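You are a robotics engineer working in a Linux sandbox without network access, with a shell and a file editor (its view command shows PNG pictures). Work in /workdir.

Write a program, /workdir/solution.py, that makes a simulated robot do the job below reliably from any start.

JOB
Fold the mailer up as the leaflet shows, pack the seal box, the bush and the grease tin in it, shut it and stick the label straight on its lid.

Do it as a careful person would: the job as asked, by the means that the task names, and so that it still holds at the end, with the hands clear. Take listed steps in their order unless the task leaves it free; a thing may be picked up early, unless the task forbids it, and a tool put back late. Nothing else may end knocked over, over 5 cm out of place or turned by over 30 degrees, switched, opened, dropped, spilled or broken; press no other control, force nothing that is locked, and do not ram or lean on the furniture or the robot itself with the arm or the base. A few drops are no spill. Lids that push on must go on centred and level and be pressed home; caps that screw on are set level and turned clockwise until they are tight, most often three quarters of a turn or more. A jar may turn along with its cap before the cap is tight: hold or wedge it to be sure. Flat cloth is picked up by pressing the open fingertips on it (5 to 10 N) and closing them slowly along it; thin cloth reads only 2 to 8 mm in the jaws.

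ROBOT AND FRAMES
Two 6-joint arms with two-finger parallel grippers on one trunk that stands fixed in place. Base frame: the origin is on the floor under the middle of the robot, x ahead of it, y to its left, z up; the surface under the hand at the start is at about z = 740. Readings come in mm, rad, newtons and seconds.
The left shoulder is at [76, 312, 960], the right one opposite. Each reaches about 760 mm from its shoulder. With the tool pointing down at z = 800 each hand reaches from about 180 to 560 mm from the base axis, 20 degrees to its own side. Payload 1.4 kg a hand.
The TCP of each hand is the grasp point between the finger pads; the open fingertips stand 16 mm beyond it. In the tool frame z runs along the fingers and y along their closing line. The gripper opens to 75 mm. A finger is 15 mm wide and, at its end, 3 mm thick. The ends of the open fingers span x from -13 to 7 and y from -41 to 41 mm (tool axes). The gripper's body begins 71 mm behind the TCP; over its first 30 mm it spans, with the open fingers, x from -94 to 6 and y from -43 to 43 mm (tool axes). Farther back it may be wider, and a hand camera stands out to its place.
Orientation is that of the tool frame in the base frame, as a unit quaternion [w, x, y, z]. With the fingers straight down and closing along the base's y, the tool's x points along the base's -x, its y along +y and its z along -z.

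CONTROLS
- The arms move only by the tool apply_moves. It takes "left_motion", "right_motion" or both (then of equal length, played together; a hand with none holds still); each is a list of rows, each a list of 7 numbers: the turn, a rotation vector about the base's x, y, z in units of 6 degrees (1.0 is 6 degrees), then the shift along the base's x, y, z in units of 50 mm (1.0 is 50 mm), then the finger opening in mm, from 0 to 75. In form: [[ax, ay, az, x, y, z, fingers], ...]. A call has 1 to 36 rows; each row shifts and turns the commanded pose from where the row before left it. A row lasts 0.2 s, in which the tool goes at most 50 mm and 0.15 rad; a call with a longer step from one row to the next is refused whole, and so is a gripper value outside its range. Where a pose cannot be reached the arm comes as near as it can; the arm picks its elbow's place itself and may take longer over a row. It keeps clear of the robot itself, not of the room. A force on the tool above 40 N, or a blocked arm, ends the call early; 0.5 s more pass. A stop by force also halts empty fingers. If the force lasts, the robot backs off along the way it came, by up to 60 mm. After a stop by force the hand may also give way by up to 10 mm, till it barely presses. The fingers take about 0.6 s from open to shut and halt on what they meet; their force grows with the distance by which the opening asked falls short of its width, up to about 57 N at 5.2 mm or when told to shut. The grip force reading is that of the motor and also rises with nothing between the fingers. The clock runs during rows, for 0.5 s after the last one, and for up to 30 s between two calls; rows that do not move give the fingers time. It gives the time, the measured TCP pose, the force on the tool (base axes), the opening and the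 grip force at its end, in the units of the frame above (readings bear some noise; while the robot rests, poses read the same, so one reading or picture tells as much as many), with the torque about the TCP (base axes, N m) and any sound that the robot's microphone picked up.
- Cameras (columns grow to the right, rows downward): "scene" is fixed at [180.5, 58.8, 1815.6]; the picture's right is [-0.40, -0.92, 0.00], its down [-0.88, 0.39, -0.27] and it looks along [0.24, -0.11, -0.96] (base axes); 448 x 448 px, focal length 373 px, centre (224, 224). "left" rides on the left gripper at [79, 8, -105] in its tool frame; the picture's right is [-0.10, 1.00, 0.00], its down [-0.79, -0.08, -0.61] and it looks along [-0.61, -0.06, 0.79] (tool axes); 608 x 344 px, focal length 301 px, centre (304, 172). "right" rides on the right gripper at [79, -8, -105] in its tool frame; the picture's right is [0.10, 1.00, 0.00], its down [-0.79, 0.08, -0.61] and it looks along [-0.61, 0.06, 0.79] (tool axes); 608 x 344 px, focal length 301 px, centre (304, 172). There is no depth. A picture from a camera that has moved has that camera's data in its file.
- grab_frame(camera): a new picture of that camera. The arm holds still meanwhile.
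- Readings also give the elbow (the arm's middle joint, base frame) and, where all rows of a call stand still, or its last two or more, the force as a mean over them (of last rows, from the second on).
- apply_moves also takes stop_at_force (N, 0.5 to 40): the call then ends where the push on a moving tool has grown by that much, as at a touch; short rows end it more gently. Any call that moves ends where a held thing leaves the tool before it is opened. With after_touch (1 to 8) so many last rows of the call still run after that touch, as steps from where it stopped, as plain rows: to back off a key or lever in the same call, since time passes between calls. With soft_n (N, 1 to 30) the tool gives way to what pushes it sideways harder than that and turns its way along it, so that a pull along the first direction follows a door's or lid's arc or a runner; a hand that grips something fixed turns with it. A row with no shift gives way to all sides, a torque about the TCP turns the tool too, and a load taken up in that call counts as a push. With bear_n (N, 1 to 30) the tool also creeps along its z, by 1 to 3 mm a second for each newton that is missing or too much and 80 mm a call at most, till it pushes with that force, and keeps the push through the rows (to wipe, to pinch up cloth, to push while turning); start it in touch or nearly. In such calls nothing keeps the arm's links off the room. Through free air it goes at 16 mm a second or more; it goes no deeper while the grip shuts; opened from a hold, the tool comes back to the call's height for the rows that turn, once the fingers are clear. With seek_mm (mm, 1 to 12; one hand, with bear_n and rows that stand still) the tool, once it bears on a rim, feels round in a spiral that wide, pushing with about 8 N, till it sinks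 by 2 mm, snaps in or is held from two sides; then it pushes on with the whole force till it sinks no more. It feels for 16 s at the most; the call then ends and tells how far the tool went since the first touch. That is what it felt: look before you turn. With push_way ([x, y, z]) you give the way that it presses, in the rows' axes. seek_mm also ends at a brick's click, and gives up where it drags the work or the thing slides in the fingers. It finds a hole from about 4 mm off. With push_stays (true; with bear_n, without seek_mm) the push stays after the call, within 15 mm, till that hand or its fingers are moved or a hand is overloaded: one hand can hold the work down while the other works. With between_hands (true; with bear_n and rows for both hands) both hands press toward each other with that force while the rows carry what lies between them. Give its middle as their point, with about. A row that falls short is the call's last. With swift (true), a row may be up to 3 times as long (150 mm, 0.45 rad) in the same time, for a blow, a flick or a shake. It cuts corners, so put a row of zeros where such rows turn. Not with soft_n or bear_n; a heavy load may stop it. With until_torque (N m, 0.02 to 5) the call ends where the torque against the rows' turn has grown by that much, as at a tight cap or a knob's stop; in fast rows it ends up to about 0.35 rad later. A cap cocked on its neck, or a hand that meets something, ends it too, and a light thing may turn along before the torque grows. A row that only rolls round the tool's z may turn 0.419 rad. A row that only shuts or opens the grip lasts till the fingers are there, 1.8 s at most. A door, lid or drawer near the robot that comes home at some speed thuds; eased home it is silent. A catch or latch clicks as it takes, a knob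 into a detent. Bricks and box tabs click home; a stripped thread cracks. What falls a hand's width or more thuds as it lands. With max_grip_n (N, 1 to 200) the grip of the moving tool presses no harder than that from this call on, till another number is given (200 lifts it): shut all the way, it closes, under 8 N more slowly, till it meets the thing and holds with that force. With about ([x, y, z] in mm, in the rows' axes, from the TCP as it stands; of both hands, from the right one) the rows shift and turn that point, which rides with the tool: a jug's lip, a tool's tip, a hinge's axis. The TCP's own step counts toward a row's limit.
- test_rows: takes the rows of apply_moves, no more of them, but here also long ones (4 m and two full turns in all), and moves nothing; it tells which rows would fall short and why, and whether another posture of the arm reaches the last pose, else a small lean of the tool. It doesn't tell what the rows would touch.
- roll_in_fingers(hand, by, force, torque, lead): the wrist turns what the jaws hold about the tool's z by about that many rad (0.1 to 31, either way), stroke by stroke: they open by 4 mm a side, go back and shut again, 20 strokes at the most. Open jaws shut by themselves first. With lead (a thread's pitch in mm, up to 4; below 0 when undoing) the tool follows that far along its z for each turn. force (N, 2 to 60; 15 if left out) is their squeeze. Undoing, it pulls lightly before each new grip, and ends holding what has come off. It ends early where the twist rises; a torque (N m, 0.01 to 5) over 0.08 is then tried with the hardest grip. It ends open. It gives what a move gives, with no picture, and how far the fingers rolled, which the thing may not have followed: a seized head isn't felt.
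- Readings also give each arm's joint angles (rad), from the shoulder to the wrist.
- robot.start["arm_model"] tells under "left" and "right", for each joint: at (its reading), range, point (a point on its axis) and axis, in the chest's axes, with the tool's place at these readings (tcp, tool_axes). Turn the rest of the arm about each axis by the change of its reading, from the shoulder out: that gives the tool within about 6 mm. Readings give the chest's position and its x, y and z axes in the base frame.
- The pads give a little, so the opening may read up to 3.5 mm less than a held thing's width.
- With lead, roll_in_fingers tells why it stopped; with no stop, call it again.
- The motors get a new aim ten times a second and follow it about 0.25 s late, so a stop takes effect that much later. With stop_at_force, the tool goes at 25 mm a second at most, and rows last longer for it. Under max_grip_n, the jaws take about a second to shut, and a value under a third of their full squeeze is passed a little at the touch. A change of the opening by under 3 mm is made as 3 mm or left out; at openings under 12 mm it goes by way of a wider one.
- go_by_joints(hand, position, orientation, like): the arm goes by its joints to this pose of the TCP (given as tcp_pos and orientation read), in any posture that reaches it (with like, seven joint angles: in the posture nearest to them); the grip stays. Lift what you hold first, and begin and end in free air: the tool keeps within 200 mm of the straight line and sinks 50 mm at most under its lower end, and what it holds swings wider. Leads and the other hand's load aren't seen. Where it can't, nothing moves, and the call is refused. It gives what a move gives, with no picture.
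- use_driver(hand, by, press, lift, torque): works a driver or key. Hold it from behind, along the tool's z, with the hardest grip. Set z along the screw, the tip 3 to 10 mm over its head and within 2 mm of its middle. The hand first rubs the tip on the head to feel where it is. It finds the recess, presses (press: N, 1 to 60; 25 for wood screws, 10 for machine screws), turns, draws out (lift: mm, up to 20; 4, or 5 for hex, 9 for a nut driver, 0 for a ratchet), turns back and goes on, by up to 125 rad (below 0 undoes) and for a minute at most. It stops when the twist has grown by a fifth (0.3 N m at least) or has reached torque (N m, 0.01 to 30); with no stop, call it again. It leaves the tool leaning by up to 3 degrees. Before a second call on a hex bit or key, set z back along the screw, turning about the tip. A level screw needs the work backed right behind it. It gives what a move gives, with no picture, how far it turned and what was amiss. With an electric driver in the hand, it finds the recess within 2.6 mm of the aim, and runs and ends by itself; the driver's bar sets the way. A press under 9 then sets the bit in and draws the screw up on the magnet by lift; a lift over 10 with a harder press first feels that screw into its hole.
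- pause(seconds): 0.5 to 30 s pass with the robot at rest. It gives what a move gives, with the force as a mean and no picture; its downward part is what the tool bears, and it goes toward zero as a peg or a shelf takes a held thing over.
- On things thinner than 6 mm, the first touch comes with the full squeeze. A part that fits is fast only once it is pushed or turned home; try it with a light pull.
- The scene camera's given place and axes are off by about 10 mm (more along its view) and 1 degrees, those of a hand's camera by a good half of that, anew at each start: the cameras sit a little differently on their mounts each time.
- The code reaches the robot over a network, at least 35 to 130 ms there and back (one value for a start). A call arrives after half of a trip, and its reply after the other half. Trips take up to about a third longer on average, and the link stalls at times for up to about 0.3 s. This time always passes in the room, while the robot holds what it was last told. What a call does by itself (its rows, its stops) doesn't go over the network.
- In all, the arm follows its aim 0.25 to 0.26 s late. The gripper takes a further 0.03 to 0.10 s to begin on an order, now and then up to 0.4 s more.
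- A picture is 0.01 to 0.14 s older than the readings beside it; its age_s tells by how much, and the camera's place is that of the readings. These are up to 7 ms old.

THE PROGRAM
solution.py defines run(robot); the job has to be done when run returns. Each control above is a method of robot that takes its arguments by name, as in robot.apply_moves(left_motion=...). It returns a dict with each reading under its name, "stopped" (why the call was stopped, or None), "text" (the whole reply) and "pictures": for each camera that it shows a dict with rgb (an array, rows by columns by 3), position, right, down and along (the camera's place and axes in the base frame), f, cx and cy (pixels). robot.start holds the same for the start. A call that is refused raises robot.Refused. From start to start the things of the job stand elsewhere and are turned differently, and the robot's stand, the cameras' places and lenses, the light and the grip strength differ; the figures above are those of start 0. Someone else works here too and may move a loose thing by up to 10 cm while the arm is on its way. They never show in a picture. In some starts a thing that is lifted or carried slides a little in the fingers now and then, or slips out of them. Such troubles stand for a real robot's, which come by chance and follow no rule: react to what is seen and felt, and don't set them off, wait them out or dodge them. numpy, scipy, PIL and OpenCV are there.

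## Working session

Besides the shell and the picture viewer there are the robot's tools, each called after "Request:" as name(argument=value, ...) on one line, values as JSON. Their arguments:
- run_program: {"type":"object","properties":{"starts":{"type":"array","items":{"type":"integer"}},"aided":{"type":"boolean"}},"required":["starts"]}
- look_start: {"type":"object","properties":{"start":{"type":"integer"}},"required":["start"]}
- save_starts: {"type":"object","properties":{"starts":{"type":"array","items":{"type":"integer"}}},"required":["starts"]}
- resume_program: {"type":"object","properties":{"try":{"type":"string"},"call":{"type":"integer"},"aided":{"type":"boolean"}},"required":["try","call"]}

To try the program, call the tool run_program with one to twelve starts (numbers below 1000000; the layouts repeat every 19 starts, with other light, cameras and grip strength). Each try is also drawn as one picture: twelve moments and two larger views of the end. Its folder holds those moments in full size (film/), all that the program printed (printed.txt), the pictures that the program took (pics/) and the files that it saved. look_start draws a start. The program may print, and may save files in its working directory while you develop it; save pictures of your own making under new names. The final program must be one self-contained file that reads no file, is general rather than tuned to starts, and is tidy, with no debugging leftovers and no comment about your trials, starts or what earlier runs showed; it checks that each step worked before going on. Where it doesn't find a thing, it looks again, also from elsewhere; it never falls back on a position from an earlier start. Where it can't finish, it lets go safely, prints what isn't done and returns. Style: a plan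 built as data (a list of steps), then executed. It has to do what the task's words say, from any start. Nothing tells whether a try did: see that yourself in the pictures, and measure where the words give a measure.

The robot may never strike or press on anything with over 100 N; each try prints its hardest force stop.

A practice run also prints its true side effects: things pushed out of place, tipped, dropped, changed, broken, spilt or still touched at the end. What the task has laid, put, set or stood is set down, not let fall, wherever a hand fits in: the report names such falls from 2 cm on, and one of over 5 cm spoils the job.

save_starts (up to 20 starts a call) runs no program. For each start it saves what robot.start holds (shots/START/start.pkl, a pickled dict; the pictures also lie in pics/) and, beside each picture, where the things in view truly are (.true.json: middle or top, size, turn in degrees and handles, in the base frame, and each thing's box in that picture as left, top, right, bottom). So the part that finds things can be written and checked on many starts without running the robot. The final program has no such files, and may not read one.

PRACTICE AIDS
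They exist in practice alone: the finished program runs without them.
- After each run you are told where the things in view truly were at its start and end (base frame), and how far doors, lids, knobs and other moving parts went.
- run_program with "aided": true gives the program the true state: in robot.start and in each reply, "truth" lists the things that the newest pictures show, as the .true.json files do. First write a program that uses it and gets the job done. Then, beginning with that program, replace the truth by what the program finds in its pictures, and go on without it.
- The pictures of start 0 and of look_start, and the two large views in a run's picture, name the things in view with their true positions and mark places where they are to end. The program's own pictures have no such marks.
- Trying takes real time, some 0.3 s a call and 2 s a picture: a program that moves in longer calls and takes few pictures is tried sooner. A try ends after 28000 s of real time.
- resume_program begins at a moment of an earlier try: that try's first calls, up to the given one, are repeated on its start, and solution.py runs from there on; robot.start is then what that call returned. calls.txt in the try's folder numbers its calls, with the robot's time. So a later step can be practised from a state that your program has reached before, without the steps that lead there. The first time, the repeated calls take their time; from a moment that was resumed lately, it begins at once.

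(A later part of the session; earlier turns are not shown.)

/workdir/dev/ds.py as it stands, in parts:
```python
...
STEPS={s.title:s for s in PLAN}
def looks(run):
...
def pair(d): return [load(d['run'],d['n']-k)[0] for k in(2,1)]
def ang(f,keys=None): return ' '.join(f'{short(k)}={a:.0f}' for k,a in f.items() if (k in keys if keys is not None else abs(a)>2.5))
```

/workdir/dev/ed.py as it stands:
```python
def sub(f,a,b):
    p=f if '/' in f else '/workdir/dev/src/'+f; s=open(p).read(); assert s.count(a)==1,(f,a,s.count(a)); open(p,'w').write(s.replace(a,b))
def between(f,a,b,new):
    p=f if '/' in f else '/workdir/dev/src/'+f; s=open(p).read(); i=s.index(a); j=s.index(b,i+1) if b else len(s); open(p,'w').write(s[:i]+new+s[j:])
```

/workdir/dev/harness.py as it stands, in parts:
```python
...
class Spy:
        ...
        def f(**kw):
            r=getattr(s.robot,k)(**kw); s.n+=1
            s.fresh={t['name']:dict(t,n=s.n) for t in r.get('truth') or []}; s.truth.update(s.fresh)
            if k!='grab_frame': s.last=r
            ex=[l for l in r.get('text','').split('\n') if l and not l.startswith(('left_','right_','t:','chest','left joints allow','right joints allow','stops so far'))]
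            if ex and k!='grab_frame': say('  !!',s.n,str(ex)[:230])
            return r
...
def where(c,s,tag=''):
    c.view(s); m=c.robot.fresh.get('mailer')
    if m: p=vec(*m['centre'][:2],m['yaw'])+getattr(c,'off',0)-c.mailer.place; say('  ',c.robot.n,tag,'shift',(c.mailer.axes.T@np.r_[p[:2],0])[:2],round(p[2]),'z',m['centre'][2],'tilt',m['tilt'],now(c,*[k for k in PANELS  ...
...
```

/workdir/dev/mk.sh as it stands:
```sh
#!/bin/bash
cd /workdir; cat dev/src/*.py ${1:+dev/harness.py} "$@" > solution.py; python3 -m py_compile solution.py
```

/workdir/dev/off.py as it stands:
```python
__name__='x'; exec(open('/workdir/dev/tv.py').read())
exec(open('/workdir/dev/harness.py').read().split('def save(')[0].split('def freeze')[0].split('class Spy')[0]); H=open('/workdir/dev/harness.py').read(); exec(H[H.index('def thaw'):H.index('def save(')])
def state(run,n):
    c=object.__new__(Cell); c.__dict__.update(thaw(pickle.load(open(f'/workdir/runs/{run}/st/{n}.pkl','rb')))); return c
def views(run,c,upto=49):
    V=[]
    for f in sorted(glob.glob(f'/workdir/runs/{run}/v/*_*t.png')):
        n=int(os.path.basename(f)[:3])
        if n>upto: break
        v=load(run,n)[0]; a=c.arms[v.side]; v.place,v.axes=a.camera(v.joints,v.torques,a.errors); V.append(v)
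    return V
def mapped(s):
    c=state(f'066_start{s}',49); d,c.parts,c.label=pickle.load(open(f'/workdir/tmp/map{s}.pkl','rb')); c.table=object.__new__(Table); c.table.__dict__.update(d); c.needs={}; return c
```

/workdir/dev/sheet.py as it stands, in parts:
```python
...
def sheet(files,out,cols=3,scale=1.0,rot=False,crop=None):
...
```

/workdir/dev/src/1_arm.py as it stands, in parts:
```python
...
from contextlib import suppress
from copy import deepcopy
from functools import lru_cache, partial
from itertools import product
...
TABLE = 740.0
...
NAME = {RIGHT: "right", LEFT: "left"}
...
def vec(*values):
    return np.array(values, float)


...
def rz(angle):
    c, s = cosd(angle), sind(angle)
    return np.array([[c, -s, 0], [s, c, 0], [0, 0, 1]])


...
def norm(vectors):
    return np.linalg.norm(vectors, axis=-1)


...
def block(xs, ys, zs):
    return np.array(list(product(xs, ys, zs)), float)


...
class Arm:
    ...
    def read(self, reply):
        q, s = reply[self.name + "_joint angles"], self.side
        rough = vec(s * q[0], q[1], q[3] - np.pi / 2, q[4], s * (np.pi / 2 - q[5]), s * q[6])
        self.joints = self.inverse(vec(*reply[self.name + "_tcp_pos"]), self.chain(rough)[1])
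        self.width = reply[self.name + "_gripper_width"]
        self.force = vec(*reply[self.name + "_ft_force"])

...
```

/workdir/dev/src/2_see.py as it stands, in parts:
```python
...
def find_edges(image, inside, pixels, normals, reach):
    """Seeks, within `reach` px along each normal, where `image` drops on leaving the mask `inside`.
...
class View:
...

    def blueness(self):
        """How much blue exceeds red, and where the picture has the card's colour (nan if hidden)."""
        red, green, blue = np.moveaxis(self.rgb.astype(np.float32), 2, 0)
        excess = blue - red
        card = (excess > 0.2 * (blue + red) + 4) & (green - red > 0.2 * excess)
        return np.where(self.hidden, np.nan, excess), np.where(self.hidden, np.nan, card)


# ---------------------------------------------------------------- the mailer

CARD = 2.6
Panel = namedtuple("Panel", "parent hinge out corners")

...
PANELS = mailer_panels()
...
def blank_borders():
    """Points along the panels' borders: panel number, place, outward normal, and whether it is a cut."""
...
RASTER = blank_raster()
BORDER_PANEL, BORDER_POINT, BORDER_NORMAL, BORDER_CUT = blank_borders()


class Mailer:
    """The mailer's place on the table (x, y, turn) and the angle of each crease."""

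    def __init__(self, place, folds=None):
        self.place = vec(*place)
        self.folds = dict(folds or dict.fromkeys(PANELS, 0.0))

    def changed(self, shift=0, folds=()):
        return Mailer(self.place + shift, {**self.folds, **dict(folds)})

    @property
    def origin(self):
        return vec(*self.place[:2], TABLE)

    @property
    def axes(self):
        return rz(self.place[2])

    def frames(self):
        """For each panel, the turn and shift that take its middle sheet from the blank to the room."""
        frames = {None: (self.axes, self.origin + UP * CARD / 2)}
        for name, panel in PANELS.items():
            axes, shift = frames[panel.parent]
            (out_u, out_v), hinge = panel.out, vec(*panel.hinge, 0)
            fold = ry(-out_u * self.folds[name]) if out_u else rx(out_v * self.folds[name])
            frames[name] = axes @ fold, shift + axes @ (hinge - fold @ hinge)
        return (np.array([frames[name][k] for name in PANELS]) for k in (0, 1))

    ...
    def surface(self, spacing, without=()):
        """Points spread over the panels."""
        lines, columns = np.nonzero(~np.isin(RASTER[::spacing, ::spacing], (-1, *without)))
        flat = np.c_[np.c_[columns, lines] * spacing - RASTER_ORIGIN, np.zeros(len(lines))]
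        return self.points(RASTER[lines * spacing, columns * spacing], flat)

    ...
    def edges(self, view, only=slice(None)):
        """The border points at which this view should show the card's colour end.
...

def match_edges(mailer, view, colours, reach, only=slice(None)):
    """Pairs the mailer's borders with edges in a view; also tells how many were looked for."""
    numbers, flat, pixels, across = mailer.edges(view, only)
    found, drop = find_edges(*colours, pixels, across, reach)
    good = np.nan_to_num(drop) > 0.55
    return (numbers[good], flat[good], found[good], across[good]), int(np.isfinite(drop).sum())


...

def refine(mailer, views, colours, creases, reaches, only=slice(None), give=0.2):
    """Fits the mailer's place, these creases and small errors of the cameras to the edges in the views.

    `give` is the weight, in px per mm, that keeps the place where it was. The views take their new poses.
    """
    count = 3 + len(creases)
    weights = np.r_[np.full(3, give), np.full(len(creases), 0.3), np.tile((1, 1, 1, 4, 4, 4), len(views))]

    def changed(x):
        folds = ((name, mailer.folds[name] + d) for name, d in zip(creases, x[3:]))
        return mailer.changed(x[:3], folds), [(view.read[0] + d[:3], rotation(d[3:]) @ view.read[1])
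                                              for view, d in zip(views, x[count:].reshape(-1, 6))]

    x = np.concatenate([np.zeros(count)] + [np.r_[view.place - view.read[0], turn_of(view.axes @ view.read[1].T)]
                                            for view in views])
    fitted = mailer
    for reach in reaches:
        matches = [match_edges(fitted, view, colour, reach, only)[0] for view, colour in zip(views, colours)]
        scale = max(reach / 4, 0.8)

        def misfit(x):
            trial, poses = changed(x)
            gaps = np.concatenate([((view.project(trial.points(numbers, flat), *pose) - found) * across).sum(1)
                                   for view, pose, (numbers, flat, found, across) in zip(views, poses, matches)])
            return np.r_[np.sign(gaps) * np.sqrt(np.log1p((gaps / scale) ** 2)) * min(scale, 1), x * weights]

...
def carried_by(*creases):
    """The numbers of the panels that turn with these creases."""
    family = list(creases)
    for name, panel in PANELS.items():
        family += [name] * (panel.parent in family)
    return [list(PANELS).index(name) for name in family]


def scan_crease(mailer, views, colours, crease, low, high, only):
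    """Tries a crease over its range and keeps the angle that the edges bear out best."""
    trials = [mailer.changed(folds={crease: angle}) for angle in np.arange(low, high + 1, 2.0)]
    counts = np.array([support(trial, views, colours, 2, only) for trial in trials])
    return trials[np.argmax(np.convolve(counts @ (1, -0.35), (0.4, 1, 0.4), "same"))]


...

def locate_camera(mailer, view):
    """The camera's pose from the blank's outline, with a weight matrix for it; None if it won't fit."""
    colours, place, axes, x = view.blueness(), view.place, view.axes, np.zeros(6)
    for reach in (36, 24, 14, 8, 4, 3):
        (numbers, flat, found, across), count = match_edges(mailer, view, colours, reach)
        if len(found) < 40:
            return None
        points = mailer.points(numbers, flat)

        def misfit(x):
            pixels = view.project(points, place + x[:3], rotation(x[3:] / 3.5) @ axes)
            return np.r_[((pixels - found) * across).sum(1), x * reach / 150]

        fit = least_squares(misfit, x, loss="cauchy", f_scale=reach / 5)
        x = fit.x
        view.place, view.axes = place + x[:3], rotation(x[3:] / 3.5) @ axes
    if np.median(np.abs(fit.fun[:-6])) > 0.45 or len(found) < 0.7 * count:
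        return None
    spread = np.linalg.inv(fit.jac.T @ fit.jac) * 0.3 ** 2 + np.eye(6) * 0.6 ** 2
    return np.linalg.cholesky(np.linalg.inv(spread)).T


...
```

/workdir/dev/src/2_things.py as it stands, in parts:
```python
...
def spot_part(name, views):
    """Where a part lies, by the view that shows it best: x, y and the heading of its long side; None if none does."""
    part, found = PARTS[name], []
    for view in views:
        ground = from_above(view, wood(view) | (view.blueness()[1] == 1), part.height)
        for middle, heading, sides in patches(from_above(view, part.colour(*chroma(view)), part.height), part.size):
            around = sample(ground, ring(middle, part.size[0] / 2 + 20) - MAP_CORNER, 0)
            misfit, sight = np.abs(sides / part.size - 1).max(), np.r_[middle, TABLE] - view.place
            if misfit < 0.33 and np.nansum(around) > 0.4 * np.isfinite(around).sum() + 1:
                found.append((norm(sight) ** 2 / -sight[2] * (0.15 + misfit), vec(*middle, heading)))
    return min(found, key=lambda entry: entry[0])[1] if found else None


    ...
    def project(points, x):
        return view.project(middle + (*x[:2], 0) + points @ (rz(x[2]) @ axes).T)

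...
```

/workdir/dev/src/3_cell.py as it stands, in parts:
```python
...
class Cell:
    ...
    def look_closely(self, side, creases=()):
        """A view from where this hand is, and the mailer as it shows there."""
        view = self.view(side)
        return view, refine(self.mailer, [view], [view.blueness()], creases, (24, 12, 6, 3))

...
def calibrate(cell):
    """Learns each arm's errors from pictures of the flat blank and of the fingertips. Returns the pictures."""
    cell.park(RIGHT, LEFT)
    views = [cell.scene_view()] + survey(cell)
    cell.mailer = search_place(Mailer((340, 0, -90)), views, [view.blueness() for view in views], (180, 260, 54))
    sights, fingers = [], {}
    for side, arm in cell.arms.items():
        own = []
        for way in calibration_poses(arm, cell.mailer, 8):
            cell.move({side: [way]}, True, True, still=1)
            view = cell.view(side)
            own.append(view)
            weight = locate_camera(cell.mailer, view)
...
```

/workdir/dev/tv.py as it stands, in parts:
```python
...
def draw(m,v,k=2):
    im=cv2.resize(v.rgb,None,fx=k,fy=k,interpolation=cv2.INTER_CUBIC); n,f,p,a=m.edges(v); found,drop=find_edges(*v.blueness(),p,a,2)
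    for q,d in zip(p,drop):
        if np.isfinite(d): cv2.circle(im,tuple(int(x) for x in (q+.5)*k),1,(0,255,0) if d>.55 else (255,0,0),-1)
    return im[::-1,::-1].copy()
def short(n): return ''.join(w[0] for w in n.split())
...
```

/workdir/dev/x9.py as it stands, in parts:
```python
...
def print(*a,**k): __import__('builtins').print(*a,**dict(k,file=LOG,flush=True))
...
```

```bash
cd /workdir && python3 - <<'E'
exec(open('/workdir/dev/ds.py').read())
for r in ('067_start9','067_start5','067_start16'):
    m,L=looks(r); p=m.place; f={}
    for d in L:
        ch={k:a for k,a in d['folds'].items() if abs(a-f.get(k,0))>3}
        print(d['n'],(d['title'] or 'slide')[:28],(d['place']-p).round().astype(int),ang(ch,ch)); p=d['place']; f.update(ch)
    print()
E
```

```text
84 bend the back wall up [ 2 -1  0] 
97 bend the back wall up [ 4 -1  0] 
110 bend the back wall up [ 2 -1  0] 
125 bend the back wall up [-2  0  0] 
136 lift the back wall [-2  1  1] 
153 crease the back wall [0 0 0] llw=11
162 slide [ 47 -53  -1] 
176 bend the front wall up [-3  1 -1] 
192 bend the front wall up [ 0 -3  1] fw=14
201 slide [ 17 -15  -4] 
224 crease the front wall [0 1 0] 
242 fold the right back ear in [ 0 -1  0] rbe=99
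251 slide [14 69  1] fw=71
260 slide [-4 27  1] 
269 slide [-5 29  1] 
278 slide [-1  0  0] 
287 slide [-1  0  1] 
296 slide [0 0 0] 
305 slide [-1  0  0] 
314 slide [0 0 0] 
323 slide [0 0 0] 
327 fold the right front ear in [0 0 0] 
336 slide [ 6 -1  3] fw=67
354 fold the right front ear in [0 0 0] rfe=94
363 slide [-1  0  0] fw=61
372 slide [-1  0  0] 
381 slide [0 1 0] 
390 slide [-1  0  0] 
399 slide [0 0 0] 
408 slide [0 0 1] 
417 slide [-1  0  0] 
426 slide [1 0 0] 
435 slide [-1  0  0] 
439 fold the left back ear in [0 0 0] 
448 slide [0 0 0] 
457 slide [0 0 0] 
466 slide [0 1 0] 
475 slide [ 0 -1  0] 
484 slide [0 0 0] 
493 slide [0 1 0] 
502 slide [ 0 -1  0] 
511 slide [0 0 0] 
520 slide [-1  1  0] 
524 fold the left back ear in [0 0 0] 
533 slide [ 1 -1  0] 
542 slide [-1  1  0] 
551 slide [1 0 0] 
560 slide [-1  0  0] 
569 slide [1 0 1] 
578 slide [0 0 0] 
587 slide [0 0 0] 
596 slide [0 0 0] 
605 slide [0 0 0] 
609 fold the left back ear in [0 0 0] 
618 slide [0 0 0] 
627 slide [0 0 0] 
636 slide [-1  0  0] 
645 slide [3 4 0] 
654 slide [-1 -1  1] 
672 fold the left back ear in [0 1 0] rbe=94 lbe=98
681 slide [ 19 -26   0] 
699 fold the left front ear in [0 0 0] lfe=96
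719 raise the right outer wall [-1  3  0] rwt=8 row=49
749 roll the right inner wall in [1 3 1] rwt=81 rfe=90 row=90 riw=98 rbe=90
772 raise the left outer wall [-10  -8  -1] llw=-2 lwt=5 low=49
805 roll the left inner wall in [-11 -14  -2] lwt=85 lfe=90 low=90 liw=95 fw=89
818 pack the seal box [0 0 0] 
844 pack the seal box [0 0 0] 
864 pack the grease tin [ 0  2 -1] 
884 pack the bush [0 0 0] 
906 slide [18  3 10] 
938 fold the right lid wing in [0 0 0] rlw=92
970 fold the left lid wing in [1 2 0] llw=92
992 fold the tuck flap in [ 2 -1 -1] llw=88 tf=69 l=-16
1024 shut the lid [1 8 5] l=91 tf=88 bw=91

73 bend the back wall up [3 0 1] 
82 slide [-10  13  -4] 
97 bend the back wall up [ 1 -1  1] 
106 slide [-1  3 -2] 
117 lift the back wall [-3  0 -1] 
126 slide [ 2 14 -2] 
143 crease the back wall [-1  0  0] rlw=10
158 bend the front wall up [-1  0  0] 
184 crease the front wall [ 1 -1  0] 
202 fold the right back ear in [0 0 0] rbe=100
220 fold the right front ear in [0 0 0] rfe=93
229 slide [ 8 71  1] fw=68
238 slide [ 5 12  2] 
247 slide [0 3 0] 
256 slide [-1  3  1] 
265 slide [-3  1  1] 
274 slide [ 8 -4  1] 
283 slide [-7  3  2] 
292 slide [-5  1 -1] 
301 slide [12 -1  3] 
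305 fold the left back ear in [0 0 0] 
314 slide [-5  0  1] 
323 slide [5 0 1] 
332 slide [-2  0  1] 
341 slide [-4  1  1] 
359 fold the left back ear in [0 0 0] rbe=94 lbe=98
377 fold the left front ear in [0 0 0] lfe=99
399 raise the right outer wall [-2  3  0] rwt=6 row=50
428 roll the right inner wall in [4 0 0] rwt=76 rlw=-2 row=90 riw=103 rbe=90
450 raise the left outer wall [ -4 -19  -3] lwt=8 rfe=90
493 roll the left inner wall in [26 31 26] low=16
504 slide [-22 -43 -23] 
516 raise the left outer wall [-10  19   7] llw=-13 rwt=81
558 roll the left inner wall in [-2  1  2] lfe=86 riw=97
563 roll the left inner wall in [0 0 0] 
568 roll the left inner wall in [0 0 0] 

86 bend the back wall up [-1  0  1] 
97 lift the back wall [0 0 0] 
106 slide [37 65 -6] 
123 crease the back wall [-1  1 -1] llw=10
138 bend the front wall up [-2  0  0] 
161 crease the front wall [1 1 0] 
179 fold the right back ear in [ 0 -1  0] rbe=99
188 slide [ 28 114   1] fw=70
206 fold the right front ear in [0 0 0] rfe=95
215 slide [4 8 1] fw=61
224 slide [ 1 14  2] 
233 slide [ 3 -3  2] 
242 slide [-2  1  1] 
251 slide [ 6 -4  2] 
260 slide [-4  2  2] 
269 slide [-2  1  0] 
278 slide [-1  1  1] 
287 slide [-1  0  0] 
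291 fold the left back ear in [0 0 0] 
300 slide [1 0 0] 
309 slide [0 0 0] 
318 slide [-1  0  0] 
327 slide [ 2 -1  1] 
336 slide [-2  2  1] 
345 slide [-1  0  0] 
354 slide [0 0 0] 
363 slide [5 2 1] 
372 slide [-2  0  1] 
376 fold the left back ear in [0 0 0] 
394 fold the left back ear in [0 0 0] rbe=93 lbe=97
412 fold the left front ear in [0 0 0] rfe=92 lfe=94
432 raise the right outer wall [-3  3  0] rwt=8 row=49
462 roll the right inner wall in [1 3 1] rwt=80 row=90 riw=100
474 raise the left outer wall [15 26  8] llw=-16
486 raise the left outer wall [ 8 22  6] 
497 slide [-21 -25  -8] 
509 raise the left outer wall [15 17  4] 
520 slide [-13 -17  -3] 
532 raise the left outer wall [14 19  2] fw=91
```

```bash
cd /workdir && cp -r dev/src dev/src_067 && python3 - <<'E'
exec(open('/workdir/dev/ed.py').read())
sub('1_arm.py','from functools import lru_cache, partial','from functools import cached_property, lru_cache, partial')
between('2_see.py','    def blueness(self):','# ---------------------------------------------------------------- the mailer','''    @cached_property
    def blueness(self):
        """How much blue exceeds red, and where the picture has the card's colour (nan if hidden)."""
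        red, green, blue = np.moveaxis(self.rgb.astype(np.float32), 2, 0)
        excess = blue - red
        card = (excess > 0.2 * (blue + red) + 4) & (green - red > 0.2 * excess)
        return np.where(self.hidden, np.nan, excess), np.where(self.hidden, np.nan, card)

    @cached_property
    def votes(self):
        """1 where the picture has the card's colour, -1 where it has another, 0 where it is hidden."""
        return np.nan_to_num(2 * self.blueness[1] - 1).astype(np.int8)


''')
sub('2_see.py','''BORDER_PANEL, BORDER_POINT, BORDER_NORMAL, BORDER_CUT = blank_borders()
''','''BORDER_PANEL, BORDER_POINT, BORDER_NORMAL, BORDER_CUT = blank_borders()
OUTLINES = [np.pad(vec(*panel.corners), ((0, 0), (0, 1))) for panel in PANELS.values()]


def rolled_in(side):
    """The creases that a rolled side wall holds fast, with their angles."""
    angles = {"outer wall": 90, "wall top": 82, "inner wall": 98, "front ear": 90, "back ear": 90}
    return {**{f"{NAME[side]} {name}": angle for name, angle in angles.items()}, "front wall": 89, "back wall": 89}
''')
sub('2_see.py','''    def frames(self):
        """For each panel''','''    @property
    def walled(self):
        """The sides whose walls are rolled in."""
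        return [side for side in NAME if all(abs(self.folds[name] - angle) < 25 for name, angle in rolled_in(side).items())]

    def frames(self):
        """For each panel''')
between('2_see.py','def match_edges(','def refine(','''def match_edges(mailer, view, reach, only=slice(None)):
    """Pairs the mailer's borders with edges in a view; also tells how many were looked for."""
    numbers, flat, pixels, across = mailer.edges(view, only)
    found, drop = find_edges(*view.blueness, pixels, across, reach)
    good = np.nan_to_num(drop) > 0.55
    return (numbers[good], flat[good], found[good], across[good]), int(np.isfinite(drop).sum())


def support(mailer, views, reach=2, only=slice(None)):
    """How many border points show an edge where they should, and how many could."""
    matches = [match_edges(mailer, view, reach, only) for view in views]
    return vec(sum(len(match[0]) for match, _ in matches), sum(count for _, count in matches))


def cover(mailer, views):
    """How many pixels of the card's colour the mailer covers in the views, less how many others."""
    outlines, total = [flat @ axes.T + shift for flat, axes, shift in zip(OUTLINES, *mailer.frames())], 0
    for view in views:
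        mask = np.zeros(view.hidden.shape, np.uint8)
        for outline in outlines:
            cv2.fillPoly(mask, [(8 * view.project(outline)).astype(np.int32)], 1, shift=3)
        total += cv2.mean(view.votes, mask)[0] * cv2.countNonZero(mask)
    return total


def search_place(mailer, views, span):
    """The place within `span` (x, y, turn) at which most of the mailer lies on the card's colour."""
    body = (mailer.surface(12) - mailer.origin) @ mailer.axes
    maps = [np.pad(np.minimum(view.votes, 2 * view.votes), 1) for view in views]
    place = mailer.place
    for scale in (1, 0.2):
        dx, dy, turns = (np.linspace(-s, s, n) * scale for s, n in zip(span, (21, 21, 13)))
        shifts, scores = block(dx + place[0], dy + place[1], (TABLE,)), 0
        points = np.array([body @ rz(place[2] + turn).T + shifts[:, None] for turn in turns], np.float32)
        for view, merit in zip(views, maps):
            spot = (view.project(points) + 1.5).clip(0, np.array(merit.shape[::-1]) - 1).astype(int)
            scores = scores + merit[spot[..., 1], spot[..., 0]].sum(-1)
        turn, shift = np.unravel_index(np.argmax(scores), scores.shape)
        place = vec(*shifts[shift, :2], place[2] + turns[turn])
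    return Mailer(place, mailer.folds)


''')
sub('2_see.py','def refine(mailer, views, colours, creases, reaches, only=slice(None), give=0.2):','def refine(mailer, views, creases, reaches, give=0.2):')
sub('2_see.py','matches = [match_edges(fitted, view, colour, reach, only)[0] for view, colour in zip(views, colours)]','matches = [match_edges(fitted, view, reach)[0] for view in views]')
sub('2_see.py','colours, place, axes, x = view.blueness(), view.place, view.axes, np.zeros(6)','place, axes, x = view.place, view.axes, np.zeros(6)')
sub('2_see.py','match_edges(mailer, view, colours, reach)\n        if len','match_edges(mailer, view, reach)\n        if len')
between('2_see.py','def scan_crease(','def locate_camera(','''def surprise(mailer, guess):
    """What it counts against a mailer that its creases are not as guessed, in border points."""
    return 2 * sum(np.log1p(((angle - guess.folds[name]) / 6) ** 2) for name, angle in mailer.folds.items())


def climb(mailer, guess, views, creases):
    """Shifts the mailer and turns these creases, in ever smaller steps, for as long as it covers the card better."""
    def merit(trial):
        return cover(trial, views) / PIXELS_PER_POINT - surprise(trial, guess)

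    best = merit(mailer)
    for size, names in ((16, ()), (8, ()), (4, creases), (2, creases), (1, creases)):
        moves = [(sign * size * shift, {}) for shift in np.diag((1, 1, 0.4)) for sign in (1, -1)]
        moves += [(0, {name: 1.5 * sign * size}) for name in names for sign in (1, -1)]
        before = None
        while best != before:
            before = best
            for shift, turns in moves:
                trial = mailer.changed(shift, {name: mailer.folds[name] + turn for name, turn in turns.items()})
                best, mailer = max((best, mailer), (merit(trial), trial), key=lambda entry: entry[0])
    return mailer


def likeness(mailer, guess, views, only=slice(None)):
    return support(mailer, views, 2, only) @ (1, -0.6) + cover(mailer, views) / PIXELS_PER_POINT - surprise(mailer, guess)


def scan_crease(mailer, guess, views, crease, low, high):
    """Tries a crease over its range and keeps the angle that the views bear out best."""
    only = np.isin(BORDER_PANEL, carried_by(crease))
    trials = [mailer] + [mailer.changed(folds={crease: angle}) for angle in np.arange(low, high + 1, 2.5)]
    return max(trials, key=lambda trial: likeness(trial, guess, views, only))


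def settle(guess, views, ranges):
    """Fits a guess at the mailer to the views. Returns its likeness, the mailer and the views with their new poses."""
    views, fast = [copy(view) for view in views], {name: a for side in guess.walled for name, a in rolled_in(side).items()}
    creases = [name for name in list(PANELS)[1:] if name not in fast]
    guess = guess.changed(folds=fast)
    mailer = refine(climb(guess, guess, views, creases), views, creases, (6, 3))
    for name in creases:
        mailer = scan_crease(mailer, guess, views, name, *ranges.get(name, guess.folds[name] + vec(-20, 20)))
    mailer = refine(mailer, views, creases, (4, 3))
    return likeness(mailer, guess, views), mailer, views


def track(guesses, views, ranges):
    """The mailer as the views show it, and the share of its edges that they bear out."""
    _, mailer, views = max((settle(guess, views, ranges) for guess in guesses), key=lambda entry: entry[0])
    found, sought = support(mailer, views)
    return mailer, found / max(sought, 100)


''')
sub('1_arm.py','from copy import deepcopy','from copy import copy, deepcopy')
sub('2_see.py','CARD = 2.6\n','CARD, PIXELS_PER_POINT = 2.6, 25\n')
import re
for f in('2_things.py','3_cell.py'):
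    p='/workdir/dev/src/'+f; s=open(p).read(); s=s.replace('view.blueness()[1]','view.blueness[1]').replace('[view], [view.blueness()], creases','[view], creases').replace('views, [view.blueness() for view in views], (180','views, (180'); open(p,'w').write(s)
E
cat dev/L.py | head -20; grep -n "blueness()" dev/src/*.py dev/*.py | cut -c1-80; sed -i 's/v.blueness()/v.blueness/' dev/tv.py
cat > dev/tr.py <<'E'
"""chain-test of the tracker on x9 runs"""
exec(open('/workdir/dev/ds.py').read())
def chain(r,lo=0,hi=1e9,verbose=True):
    m,L=looks(r); errs=[]; last=m.place; t0=time.time(); k=0
    for d in L:
        if d['n']>hi: break
        if d['slide'] is not None and norm(d['place']-last)<6 and not any(abs(a-m.folds[k])>6 for k,a in d['folds'].items()): continue
        last=d['place']; V=pair(d); k+=1
        if d['title']:
            s=STEPS[d['title']]; G=[m.changed(folds=s.creases)]+[m]*bool(s.creases)
            R={n:(min(m.folds[n],a)-15,max(m.folds[n],a)+22) for n,a in s.creases.items()}
        else: G=[Mailer(d['slide'][1],m.folds),m]; R={}
        m,sh=track(G,V,R); e=m.place-d['place']; errs.append(e)
        bad={n:a for n,a in d['folds'].items() if abs(a-m.folds[n])>6}
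        if verbose or bad or sh<.85: print(d['n'],(d['title'] or 'slide')[:22],e.round().astype(int),f'{sh:.2f}',ang(m.folds,['front wall','back wall']),'BAD'*bool(bad),' '.join(f'{short(n)}={a:.0f}/{m.folds[n]:.0f}' for n,a in bad.items()))
    print(r,k,'looks',round((time.time()-t0)/k,1),'s each; err rms',np.sqrt(np.mean(np.square(errs),0)).round(1),'max',np.abs(errs).max(0).round(1))
for a in sys.argv[1:]: chain(a if 'start' in a else f'067_start{a}',verbose=bool(os.environ.get('V')))
E
dev/mk.sh; export OMP_NUM_THREADS=1 OPENBLAS_NUM_THREADS=1; (V=1 python3 dev/tr.py 9 > tmp/t9.txt 2>&1 &  V=1 python3 dev/tr.py 5 > tmp/t5.txt 2>&1; wait); cat tmp/t9.txt tmp/t5.txt
```

```text
import glob,pickle,json,time,sys
for f in sorted(glob.glob('/workdir/dev/src/*.py')): exec(compile(open(f).read(),f,'exec'))
np.set_printoptions(precision=1,suppress=True,linewidth=200)
def start(i): return pickle.load(open(f'/workdir/shots/{i}/start.pkl','rb'))
def truth(i):
    tr={}
    for c in('left','right','scene'):
        for t in json.load(open(f'/workdir/shots/{i}/pics/000_{c}.true.json'))['things']: tr[t['name']]=t
    return tr
def sheet(T,cols,out='/workdir/tmp/a.png',scale=1):
    T=[cv2.resize(t,None,fx=scale,fy=scale,interpolation=cv2.INTER_AREA if scale<1 else cv2.INTER_CUBIC) for t in T]
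    h=max(t.shape[0] for t in T); w=max(t.shape[1] for t in T); S=np.zeros((h*-(-len(T)//cols),w*min(cols,len(T)),3),'u1')
    for k,t in enumerate(T): S[h*(k//cols):,w*(k%cols):][:t.shape[0],:t.shape[1]]=t
    cv2.imwrite(out,S[...,::-1])
dev/tv.py:10:    im=cv2.resize(v.rgb,None,fx=k,fy=k,interpolation=cv2.INTER_CUBI
84 bend the back wall up [-2  1  0] 0.99 fw=-1 bw=-0  
97 bend the back wall up [-2  2  0] 0.99 fw=0 bw=-1  
110 bend the back wall up [-2  2  1] 0.99 fw=0 bw=-0 BAD riw=0/7
125 bend the back wall up [-2  2  0] 0.99 fw=-0 bw=10 BAD rwt=0/-6 riw=0/8
136 lift the back wall [-1  2  0] 0.98 fw=1 bw=39 BAD rwt=0/-7 riw=0/7
153 crease the back wall [-1  2  0] 0.95 fw=1 bw=81 BAD riw=0/6
162 slide [0 2 0] 0.96 fw=0 bw=73 BAD rwt=-0/-7
176 bend the front wall up [-2  1  1] 0.98 fw=6 bw=72 BAD rwt=-0/-8 riw=0/8
192 bend the front wall up [-2  0  0] 0.96 fw=14 bw=72 BAD rwt=-0/-6 riw=0/7
201 slide [-2  1  1] 0.94 fw=14 bw=72 BAD rwt=-0/-8 riw=0/7
224 crease the front wall [0 2 1] 0.87 fw=99 bw=72 BAD rwt=-0/-7 riw=0/8
242 fold the right back ea [-3  3  1] 0.92 fw=120 bw=59  
251 slide [-15  -1   0] 0.74 fw=136 bw=57 BAD lfe=0/-7 rwt=-0/-9 fw=71/136 l=-0/8
260 slide [-16   0   1] 0.73 fw=149 bw=55 BAD lfe=0/-8 rbe=99/107 rwt=-0/-13 row=0/6 fw=70/149 l=-0/10
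269 slide [-17  -2   1] 0.71 fw=152 bw=56 BAD lfe=0/-9 rbe=99/106 rwt=-0/-10 fw=68/152
278 slide [-8 -8  0] 0.89 fw=149 bw=62 BAD lfe=0/-13 rlw=-0/7 rwt=-0/-7 riw=0/7 llw=11/4 fw=68/149 tf=-0/6
287 slide [-8 -8  0] 0.88 fw=145 bw=64 BAD lfe=0/-15 rlw=-0/6 rwt=-0/-7 riw=0/10 llw=11/2 fw=68/145
296 slide [-3 -8  1] 0.84 fw=142 bw=65 BAD lfe=0/-14 rwt=-0/-9 riw=0/13 llw=11/-2 fw=68/142
305 slide [-8 -8  0] 0.88 fw=143 bw=64 BAD lfe=0/-14 rlw=-0/6 rwt=-0/-14 riw=0/17 llw=11/2 fw=68/143
314 slide [-3 -8  1] 0.84 fw=144 bw=65 BAD lfe=0/-14 rwt=-0/-16 riw=0/19 llw=11/-2 fw=68/144
323 slide [-9 -8  0] 0.89 fw=143 bw=64 BAD lfe=0/-13 rlw=-0/6 rwt=-0/-16 riw=0/20 llw=11/2 fw=68/143
327 fold the right front e [-9  3  1] 0.97 fw=144 bw=62 BAD lfe=0/-14 rwt=-0/-26 riw=0/17 row=0/6 low=0/7 liw=-0/-19
336 slide [-7 -5  0] 0.92 fw=143 bw=64 BAD rfe=0/-7 lfe=0/-14 rwt=-0/-25 riw=0/21 fw=67/143
354 fold the right front e [-2  1  0] 0.97 fw=62 bw=67 BAD rwt=-0/-22 riw=0/21 lwt=-0/7 liw=-0/-12
363 slide [-3  0  0] 0.95 fw=62 bw=67 BAD rwt=-0/-19 riw=0/21 lwt=-0/13
372 slide [-2  1  0] 0.96 fw=62 bw=67 BAD rwt=-0/-18 riw=0/21 lwt=-0/13
381 slide [-3  0  1] 0.96 fw=62 bw=67 BAD rwt=-0/-16 riw=0/19 lwt=-0/14
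390 slide [-2  0  1] 0.96 fw=62 bw=67 BAD rwt=-0/-16 riw=0/18 lwt=-0/11
399 slide [-3  0  1] 0.96 fw=62 bw=67 BAD rwt=-0/-17 riw=0/20 lwt=-0/14
408 slide [-3  0  0] 0.95 fw=62 bw=67 BAD rwt=-0/-16 riw=0/18 lwt=-0/16
417 slide [-2  1  0] 0.96 fw=62 bw=67 BAD rwt=-0/-14 riw=0/17 lwt=-0/17
426 slide [-3  1  0] 0.96 fw=62 bw=67 BAD rwt=-0/-14 riw=0/16 lwt=-0/14
435 slide [-2  1  0] 0.96 fw=62 bw=67 BAD rwt=-0/-13 riw=0/14 lwt=-0/14
439 fold the left back ear [-2  2  0] 0.96 fw=62 bw=67 BAD rwt=-0/-11 riw=0/13 lwt=-0/14 liw=-0/-14
448 slide [-2  1  0] 0.95 fw=62 bw=67 BAD rwt=-0/-12 riw=0/15 lwt=-0/17
457 slide [-2  1  0] 0.96 fw=62 bw=68 BAD rwt=-0/-13 riw=0/16 lwt=-0/16
466 slide [-2  0  0] 0.96 fw=62 bw=67 BAD rwt=-0/-11 riw=0/15 lwt=-0/17
475 slide [-3  1  0] 0.95 fw=62 bw=67 BAD rwt=-0/-14 riw=0/15 lwt=-0/14
484 slide [-2  1  0] 0.96 fw=62 bw=67 BAD rwt=-0/-12 riw=0/14 lwt=-0/16
493 slide [-3  0  0] 0.95 fw=62 bw=67 BAD rwt=-0/-10 riw=0/12 lwt=-0/12
502 slide [-3  1  0] 0.95 fw=62 bw=68 BAD rwt=-0/-13 riw=0/15 lwt=-0/13
511 slide [-3  1  0] 0.96 fw=62 bw=67 BAD rwt=-0/-15 riw=0/15 lwt=-0/12
520 slide [-2  0  0] 0.95 fw=62 bw=67 BAD rwt=-0/-13 riw=0/15 lwt=-0/8
524 fold the left back ear [-2  1  0] 0.96 fw=62 bw=67 BAD rwt=-0/-15 riw=0/15 lwt=-0/9 liw=-0/-7
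533 slide [-2  0  0] 0.96 fw=62 bw=67 BAD rwt=-0/-13 riw=0/15 lwt=-0/10
542 slide [-2  1  0] 0.96 fw=62 bw=67 BAD rwt=-0/-8 riw=0/11 lwt=-0/8
551 slide [-3  0  0] 0.96 fw=62 bw=67 BAD rwt=-0/-11 riw=0/12 lwt=-0/11
560 slide [-2  0  1] 0.96 fw=62 bw=67 BAD rwt=-0/-9 riw=0/11 lwt=-0/8
569 slide [-2  0  0] 0.95 fw=62 bw=68 BAD rwt=-0/-7 riw=0/10 lwt=-0/10
578 slide [-3  0  0] 0.96 fw=62 bw=67 BAD lwt=-0/9
587 slide [-2  1  0] 0.96 fw=62 bw=68 BAD lwt=-0/7
596 slide [-3  0  0] 0.95 fw=62 bw=67 BAD lwt=-0/9
605 slide [-3  0  0] 0.95 fw=62 bw=67  
609 fold the left back ear [-3  1  0] 0.95 fw=62 bw=68  
672 fold the left back ear [-2  1  0] 0.96 fw=62 bw=64  
681 slide [-1  1  0] 0.98 fw=61 bw=66  
699 fold the left front ea [-2  2  0] 0.97 fw=60 bw=66  
719 raise the right outer  [-1  3  0] 0.92 fw=72 bw=66 BAD riw=1/14 rwt=8/2
749 roll the right inner w [-4  1  0] 0.90 fw=89 bw=89  
772 raise the left outer w [-1  1  1] 0.88 fw=89 bw=89  
805 roll the left inner wa [-1  2  0] 0.88 fw=89 bw=89  
818 pack the seal box [-2  1  0] 0.86 fw=89 bw=89  
844 pack the seal box [-2  2  0] 0.86 fw=89 bw=89  
864 pack the grease tin [-2  3  1] 0.86 fw=89 bw=89  
884 pack the bush [-2  2  0] 0.87 fw=89 bw=89  
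906 slide [-1  2  0] 0.87 fw=89 bw=89  
938 fold the right lid win [0 2 0] 0.87 fw=89 bw=89  
970 fold the left lid wing [0 0 0] 0.87 fw=89 bw=89  
992 fold the tuck flap in [-3  1  0] 0.88 fw=89 bw=89 BAD tf=69/-110
1024 shut the lid [-2  1  0] 0.89 fw=89 bw=89 BAD l=91/85
067_start9 70 looks 5.0 s each; err rms [4.6 2.7 0.4] max [16.9  8.3  1.3]
73 bend the back wall up [-2 -2 -1] 0.99 fw=-1 bw=1  
82 slide [ 0 -2  0] 0.99 fw=-0 bw=2 BAD rwt=0/6
97 bend the back wall up [ 0 -2  0] 0.99 fw=-1 bw=13 BAD rwt=0/7
106 slide [-4  0  0] 0.93 fw=28 bw=2 BAD lfe=0/15 rwt=0/9 fw=0/28
117 lift the back wall [ 0 -1  0] 0.98 fw=1 bw=38 BAD rwt=0/7 riw=0/-7
126 slide [-1 -1  0] 0.97 fw=0 bw=36  
143 crease the back wall [ 0 -1  0] 0.96 fw=1 bw=81  
158 bend the front wall up [-1 -2 -1] 0.96 fw=11 bw=76  
184 crease the front wall [ 9 -2 -1] 0.85 fw=101 bw=80 BAD rwt=0/9 low=0/-7 liw=0/12
202 fold the right back ea [ 7 -1 -1] 0.95 fw=122 bw=67 BAD rwt=0/10 liw=0/11
220 fold the right front e [-13   0  -1] 0.93 fw=142 bw=52 BAD rfe=93/-2 lfe=0/-9 lwt=-0/-16 row=0/9 low=0/9 riw=-0/-14
229 slide [ 6 -4 -1] 0.80 fw=139 bw=67 BAD rfe=92/-4 lfe=0/-15 riw=-0/-6 fw=68/139
238 slide [ 4 -3 -1] 0.81 fw=136 bw=68 BAD rfe=92/-7 lfe=0/-16 fw=68/136
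247 slide [ 5 -3  0] 0.81 fw=133 bw=68 BAD rfe=92/-12 lfe=0/-14 fw=68/133
256 slide [ 3 -2 -1] 0.81 fw=134 bw=67 BAD rfe=92/-12 lfe=0/-15 fw=68/134
265 slide [ 2 -2 -1] 0.81 fw=135 bw=67 BAD rfe=92/-13 lfe=0/-14 fw=68/135
274 slide [ 4 -2 -1] 0.80 fw=145 bw=68 BAD rfe=92/-15 lfe=0/-16 fw=68/145 lwt=-0/-8
283 slide [-1  0 -1] 0.79 fw=149 bw=65 BAD rfe=92/-17 lfe=0/-12 fw=68/149 lwt=-0/-10
292 slide [-2 -1  0] 0.79 fw=152 bw=65 BAD lfe=0/-14 rfe=92/-19 fw=68/152 lwt=-0/-13
301 slide [-1 -1 -1] 0.80 fw=147 bw=66 BAD rfe=92/-18 lfe=0/-15 lwt=-0/-16 fw=68/147
305 fold the left back ear [-9 -2  0] 0.94 fw=149 bw=60 BAD lfe=0/-17 rfe=92/-17 lwt=-0/-26 rwt=0/-7 low=0/10 liw=0/10
314 slide [-6 -6  0] 0.94 fw=149 bw=61 BAD rfe=92/-16 lfe=0/-13 rwt=0/-7 row=0/6 lwt=-0/-31 low=0/12
323 slide [-5 -5  0] 0.94 fw=149 bw=62 BAD lfe=0/-12 rfe=92/-13 rwt=0/-7 lwt=-0/-32 low=0/12
332 slide [-8 -4  0] 0.96 fw=149 bw=61 BAD lfe=0/-12 rfe=92/-12 rwt=0/-8 lwt=-0/-32 low=0/12
341 slide [-8 -4 -1] 0.95 fw=146 bw=60 BAD rfe=92/-10 lfe=0/-11 rwt=0/-11 row=0/7 lwt=-0/-31 low=0/12
359 fold the left back ear [-9 -2 -1] 0.95 fw=152 bw=58 BAD rfe=92/-7 lfe=0/-13 rwt=0/-8 lwt=-0/-29 row=0/6
377 fold the left front ea [-5 -2 -1] 0.96 fw=151 bw=60 BAD lfe=99/-15 rfe=91/-7 lwt=-0/-22 liw=0/16
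399 raise the right outer  [ 5  1 -1] 0.90 fw=151 bw=69 BAD lfe=99/-15 rfe=93/-7 lwt=-0/-10
428 roll the right inner w [-2 -1 -1] 0.94 fw=168 bw=80 BAD rwt=76/17 rfe=90/-54 lfe=99/-15 row=90/109 riw=103/3 lwt=-0/-12
450 raise the left outer w [-2 -1  0] 0.89 fw=178 bw=81 BAD rwt=78/12 lwt=8/-6 rfe=90/-59 row=90/113 riw=101/1 lfe=99/-40
493 roll the left inner wa [-3  0 -1] 0.92 fw=173 bw=80 BAD liw=-1/8 lfe=99/-21 lwt=10/-3 rwt=78/12
504 slide [-2 -1  0] 0.92 fw=180 bw=81 BAD rwt=77/13 lfe=99/-17 rfe=89/-71 liw=-1/12 row=90/116 riw=102/-6 lwt=10/-4
516 raise the left outer w [-1 -2 -1] 0.92 fw=183 bw=85 BAD rwt=81/11 lfe=99/-14 liw=-1/13 lwt=10/-4 rfe=90/-70
558 roll the left inner wa [-2 -2 -1] 0.90 fw=184 bw=89 BAD rwt=83/12 liw=-0/13 lfe=86/-6 rfe=90/-70 row=90/115 lwt=10/-4 riw=97/-3
563 roll the left inner wa [-1 -2 -1] 0.91 fw=186 bw=89 BAD rwt=83/11 liw=-0/16 lfe=86/-6 row=90/115 riw=97/-2 lwt=10/-8
568 roll the left inner wa [-1 -2 -1] 0.91 fw=182 bw=89 BAD rwt=83/13 lfe=86/-4 liw=-0/17 row=90/114 riw=97/-2 lwt=10/-9
067_start5 36 looks 6.1 s each; err rms [4.9 2.3 0.6] max [12.9  5.5  1.1]
```

```bash
cd /workdir && python3 - <<'E'
exec(open('/workdir/dev/ed.py').read())
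between('2_see.py','def climb(','def locate_camera(','''def climb(guess, views, ranges):
    """Shifts a guess and turns its creases, in ever smaller steps, for as long as it covers the card better."""
    def merit(trial):
        return cover(trial, views) / PIXELS_PER_POINT - surprise(trial, guess)

    best, mailer = merit(guess), guess
    for size, creases in ((16, ()), (8, ()), (4, ()), (4, ranges), (2, ranges), (1, ranges)):
        moves = [(sign * size * shift, (), 0) for shift in np.diag((1, 1, 0.4)) for sign in (1, -1)]
        moves += [(0, [name], 1.5 * sign * size) for name in creases for sign in (1, -1)]
        before = None
        while best != before:
            before = best
            for shift, names, turn in moves:
                trial = mailer.changed(shift, {name: np.clip(mailer.folds[name] + turn, *ranges[name]) for name in names})
                best, mailer = max((best, mailer), (merit(trial), trial), key=lambda entry: entry[0])
    return mailer


def likeness(mailer, guess, views, only=slice(None)):
    return support(mailer, views, 2, only) @ (1, -0.65) + cover(mailer, views) / PIXELS_PER_POINT - surprise(mailer, guess)


def scan_crease(mailer, guess, views, crease, low, high):
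    """Tries a crease over its range and keeps the angle that the views bear out best."""
    only = np.isin(BORDER_PANEL, carried_by(crease))
    trials = [mailer.changed(folds={crease: angle}) for angle in np.arange(low, high + 1, 2.0)]
    return max(trials, key=lambda trial: likeness(trial, guess, views, only))


def settle(guess, views, ranges):
    """Fits a guess at the mailer to the views. Returns its likeness, the mailer and the views with their new poses.

    The creases named in `ranges` may be anywhere within them, and other bent ones may have sprung back a little.
    """
    views, fast = [copy(view) for view in views], {name: a for side in guess.walled for name, a in rolled_in(side).items()}
    bent = {name: (min(a, 0.75 * a) - 6, max(a, 0.75 * a) + 6) for name, a in guess.folds.items() if abs(a) > 3}
    ranges = {name: ranges.get(name) or bent[name] for name in PANELS
              if name in {**bent, **ranges} and name not in fast and not name.endswith("top")}
    guess = guess.changed(folds=fast)
    mailer = refine(climb(guess, views, ranges), views, list(ranges), (6, 3))
    for name, limits in ranges.items():
        mailer = scan_crease(mailer, guess, views, name, *limits)
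    mailer = refine(mailer, views, list(ranges), (4, 3))
    return likeness(mailer, guess, views), mailer, views


def track(guesses, views, ranges):
    """The mailer as the views show it, and the share of its edges that they bear out."""
    _, mailer, views = max((settle(guess, views, ranges) for guess in guesses), key=lambda entry: entry[0])
    found, sought = support(mailer, views)
    return mailer, found / max(sought, 100)


''')
sub('/workdir/dev/tr.py',"max(m.folds[n],a)+22)","max(m.folds[n]+6,a+15))")
E
dev/mk.sh; export OMP_NUM_THREADS=1 OPENBLAS_NUM_THREADS=1; (python3 dev/tr.py 9 0 7 > tmp/t9.txt 2>&1 &  python3 dev/tr.py 5 16 13 > tmp/t5.txt 2>&1; wait); head -20 tmp/t9.txt | cut -c1-130; head -24 tmp/t5.txt | cut -c1-130
```

```text
719 raise the right outer  [-1  2  0] 0.96 fw=70 bw=66 BAD riw=1/10 rwt=8/0
992 fold the tuck flap in [-1  1  0] 0.88 fw=89 bw=89 BAD tf=69/79
1024 shut the lid [-2  1  0] 0.89 fw=89 bw=89 BAD l=91/85
067_start9 37 looks 2.1 s each; err rms [1.9 1.8 0.4] max [8.1 4.4 0.9]
108 slide [0 1 0] 0.78 fw=0 bw=-0  
067_start0 12 looks 2.1 s each; err rms [1.3 0.6 0.4] max [2.7 1.  0.6]
84 slide [ 0  0 -1] 0.78 fw=0 bw=-0  
109 crease the back wall [-1  2  0] 0.79 fw=0 bw=39  
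118 crease the back wall [-2 -1  0] 0.76 fw=0 bw=39  
127 lift the back wall [-2 -1  0] 0.77 fw=0 bw=39  
136 lift the back wall [-2 -1  0] 0.77 fw=0 bw=38  
144 lift the back wall [-2 -1  0] 0.77 fw=0 bw=38  
153 lift the back wall [-2 -1  0] 0.78 fw=0 bw=38  
067_start7 9 looks 2.1 s each; err rms [1.7 0.9 0.5] max [2.3 1.9 1. ]
399 raise the right outer  [ 2  0 -1] 0.98 fw=72 bw=66 BAD riw=1/9 rwt=6/0
428 roll the right inner w [ 1 -1  0] 0.86 fw=81 bw=82 BAD rwt=76/0 rfe=90/79 riw=103/38
450 raise the left outer w [ 0 -2  0] 0.90 fw=82 bw=82 BAD liw=1/9 rwt=78/0 lwt=8/0 rfe=90/79 riw=101/45
493 roll the left inner wa [ 0 -1 -1] 0.92 fw=84 bw=82 BAD lwt=10/0 rwt=78/0
504 slide [ 0 -1  0] 0.92 fw=83 bw=82 BAD rwt=77/0 rfe=89/79 riw=102/49 lwt=10/0
516 raise the left outer w [ 0 -2  0] 0.88 fw=87 bw=87 BAD llw=-13/1 rwt=81/0 liw=-1/8 lwt=10/0 rfe=90/82
558 roll the left inner wa [ 0 -2 -1] 0.88 fw=88 bw=91 BAD llw=-13/1 rwt=83/0 liw=-0/12 rfe=90/81 lwt=10/0 riw=97/52
563 roll the left inner wa [ 0 -2 -1] 0.90 fw=88 bw=91 BAD llw=-13/1 rwt=83/0 liw=-0/11 riw=97/55 lwt=10/0
568 roll the left inner wa [ 0 -2 -1] 0.90 fw=88 bw=91 BAD llw=-13/1 rwt=83/0 liw=-0/12 riw=97/55 lwt=10/0
067_start5 29 looks 2.5 s each; err rms [1.3 1.4 0.6] max [3.8 2.4 1.1]
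432 raise the right outer  [0 2 0] 0.92 fw=71 bw=65 BAD riw=1/10 rwt=8/0
497 slide [1 4 0] 0.90 fw=89 bw=89 BAD lfe=94/88
532 raise the left outer w [3 1 0] 0.94 fw=89 bw=89 BAD lfe=94/87
067_start16 25 looks 2.9 s each; err rms [1.9 1.6 0.3] max [4.2 3.8 0.6]
172 lift the back wall [0 0 0] 0.84 fw=0 bw=9  
067_start13 8 looks 1.9 s each; err rms [1.1 0.5 0.4] max [1.6 0.8 0.6]
```

```bash
cd /workdir && python3 - <<'E'
exec(open('/workdir/dev/ds.py').read())
T=[]
for r,n,f in(('067_start0',108,{}),('067_start7',84,{}),('067_start5',428,{**rolled_in(1),'left front ear':95,'left back ear':95})):
    m,L=looks(r); d=[x for x in L if x['n']==n][0]; V=pair(d); _,m,V=settle(Mailer(d['place']).changed(folds=f),V,{}); T+=[draw(m,v,1) for v in V]; print(ang(d['folds']),len(d['folds']))
sheet(T,2)
E
```

```text
 10
 10
rwt=76 rfe=90 lfe=99 row=90 riw=103 rbe=90 lbe=98 11
```

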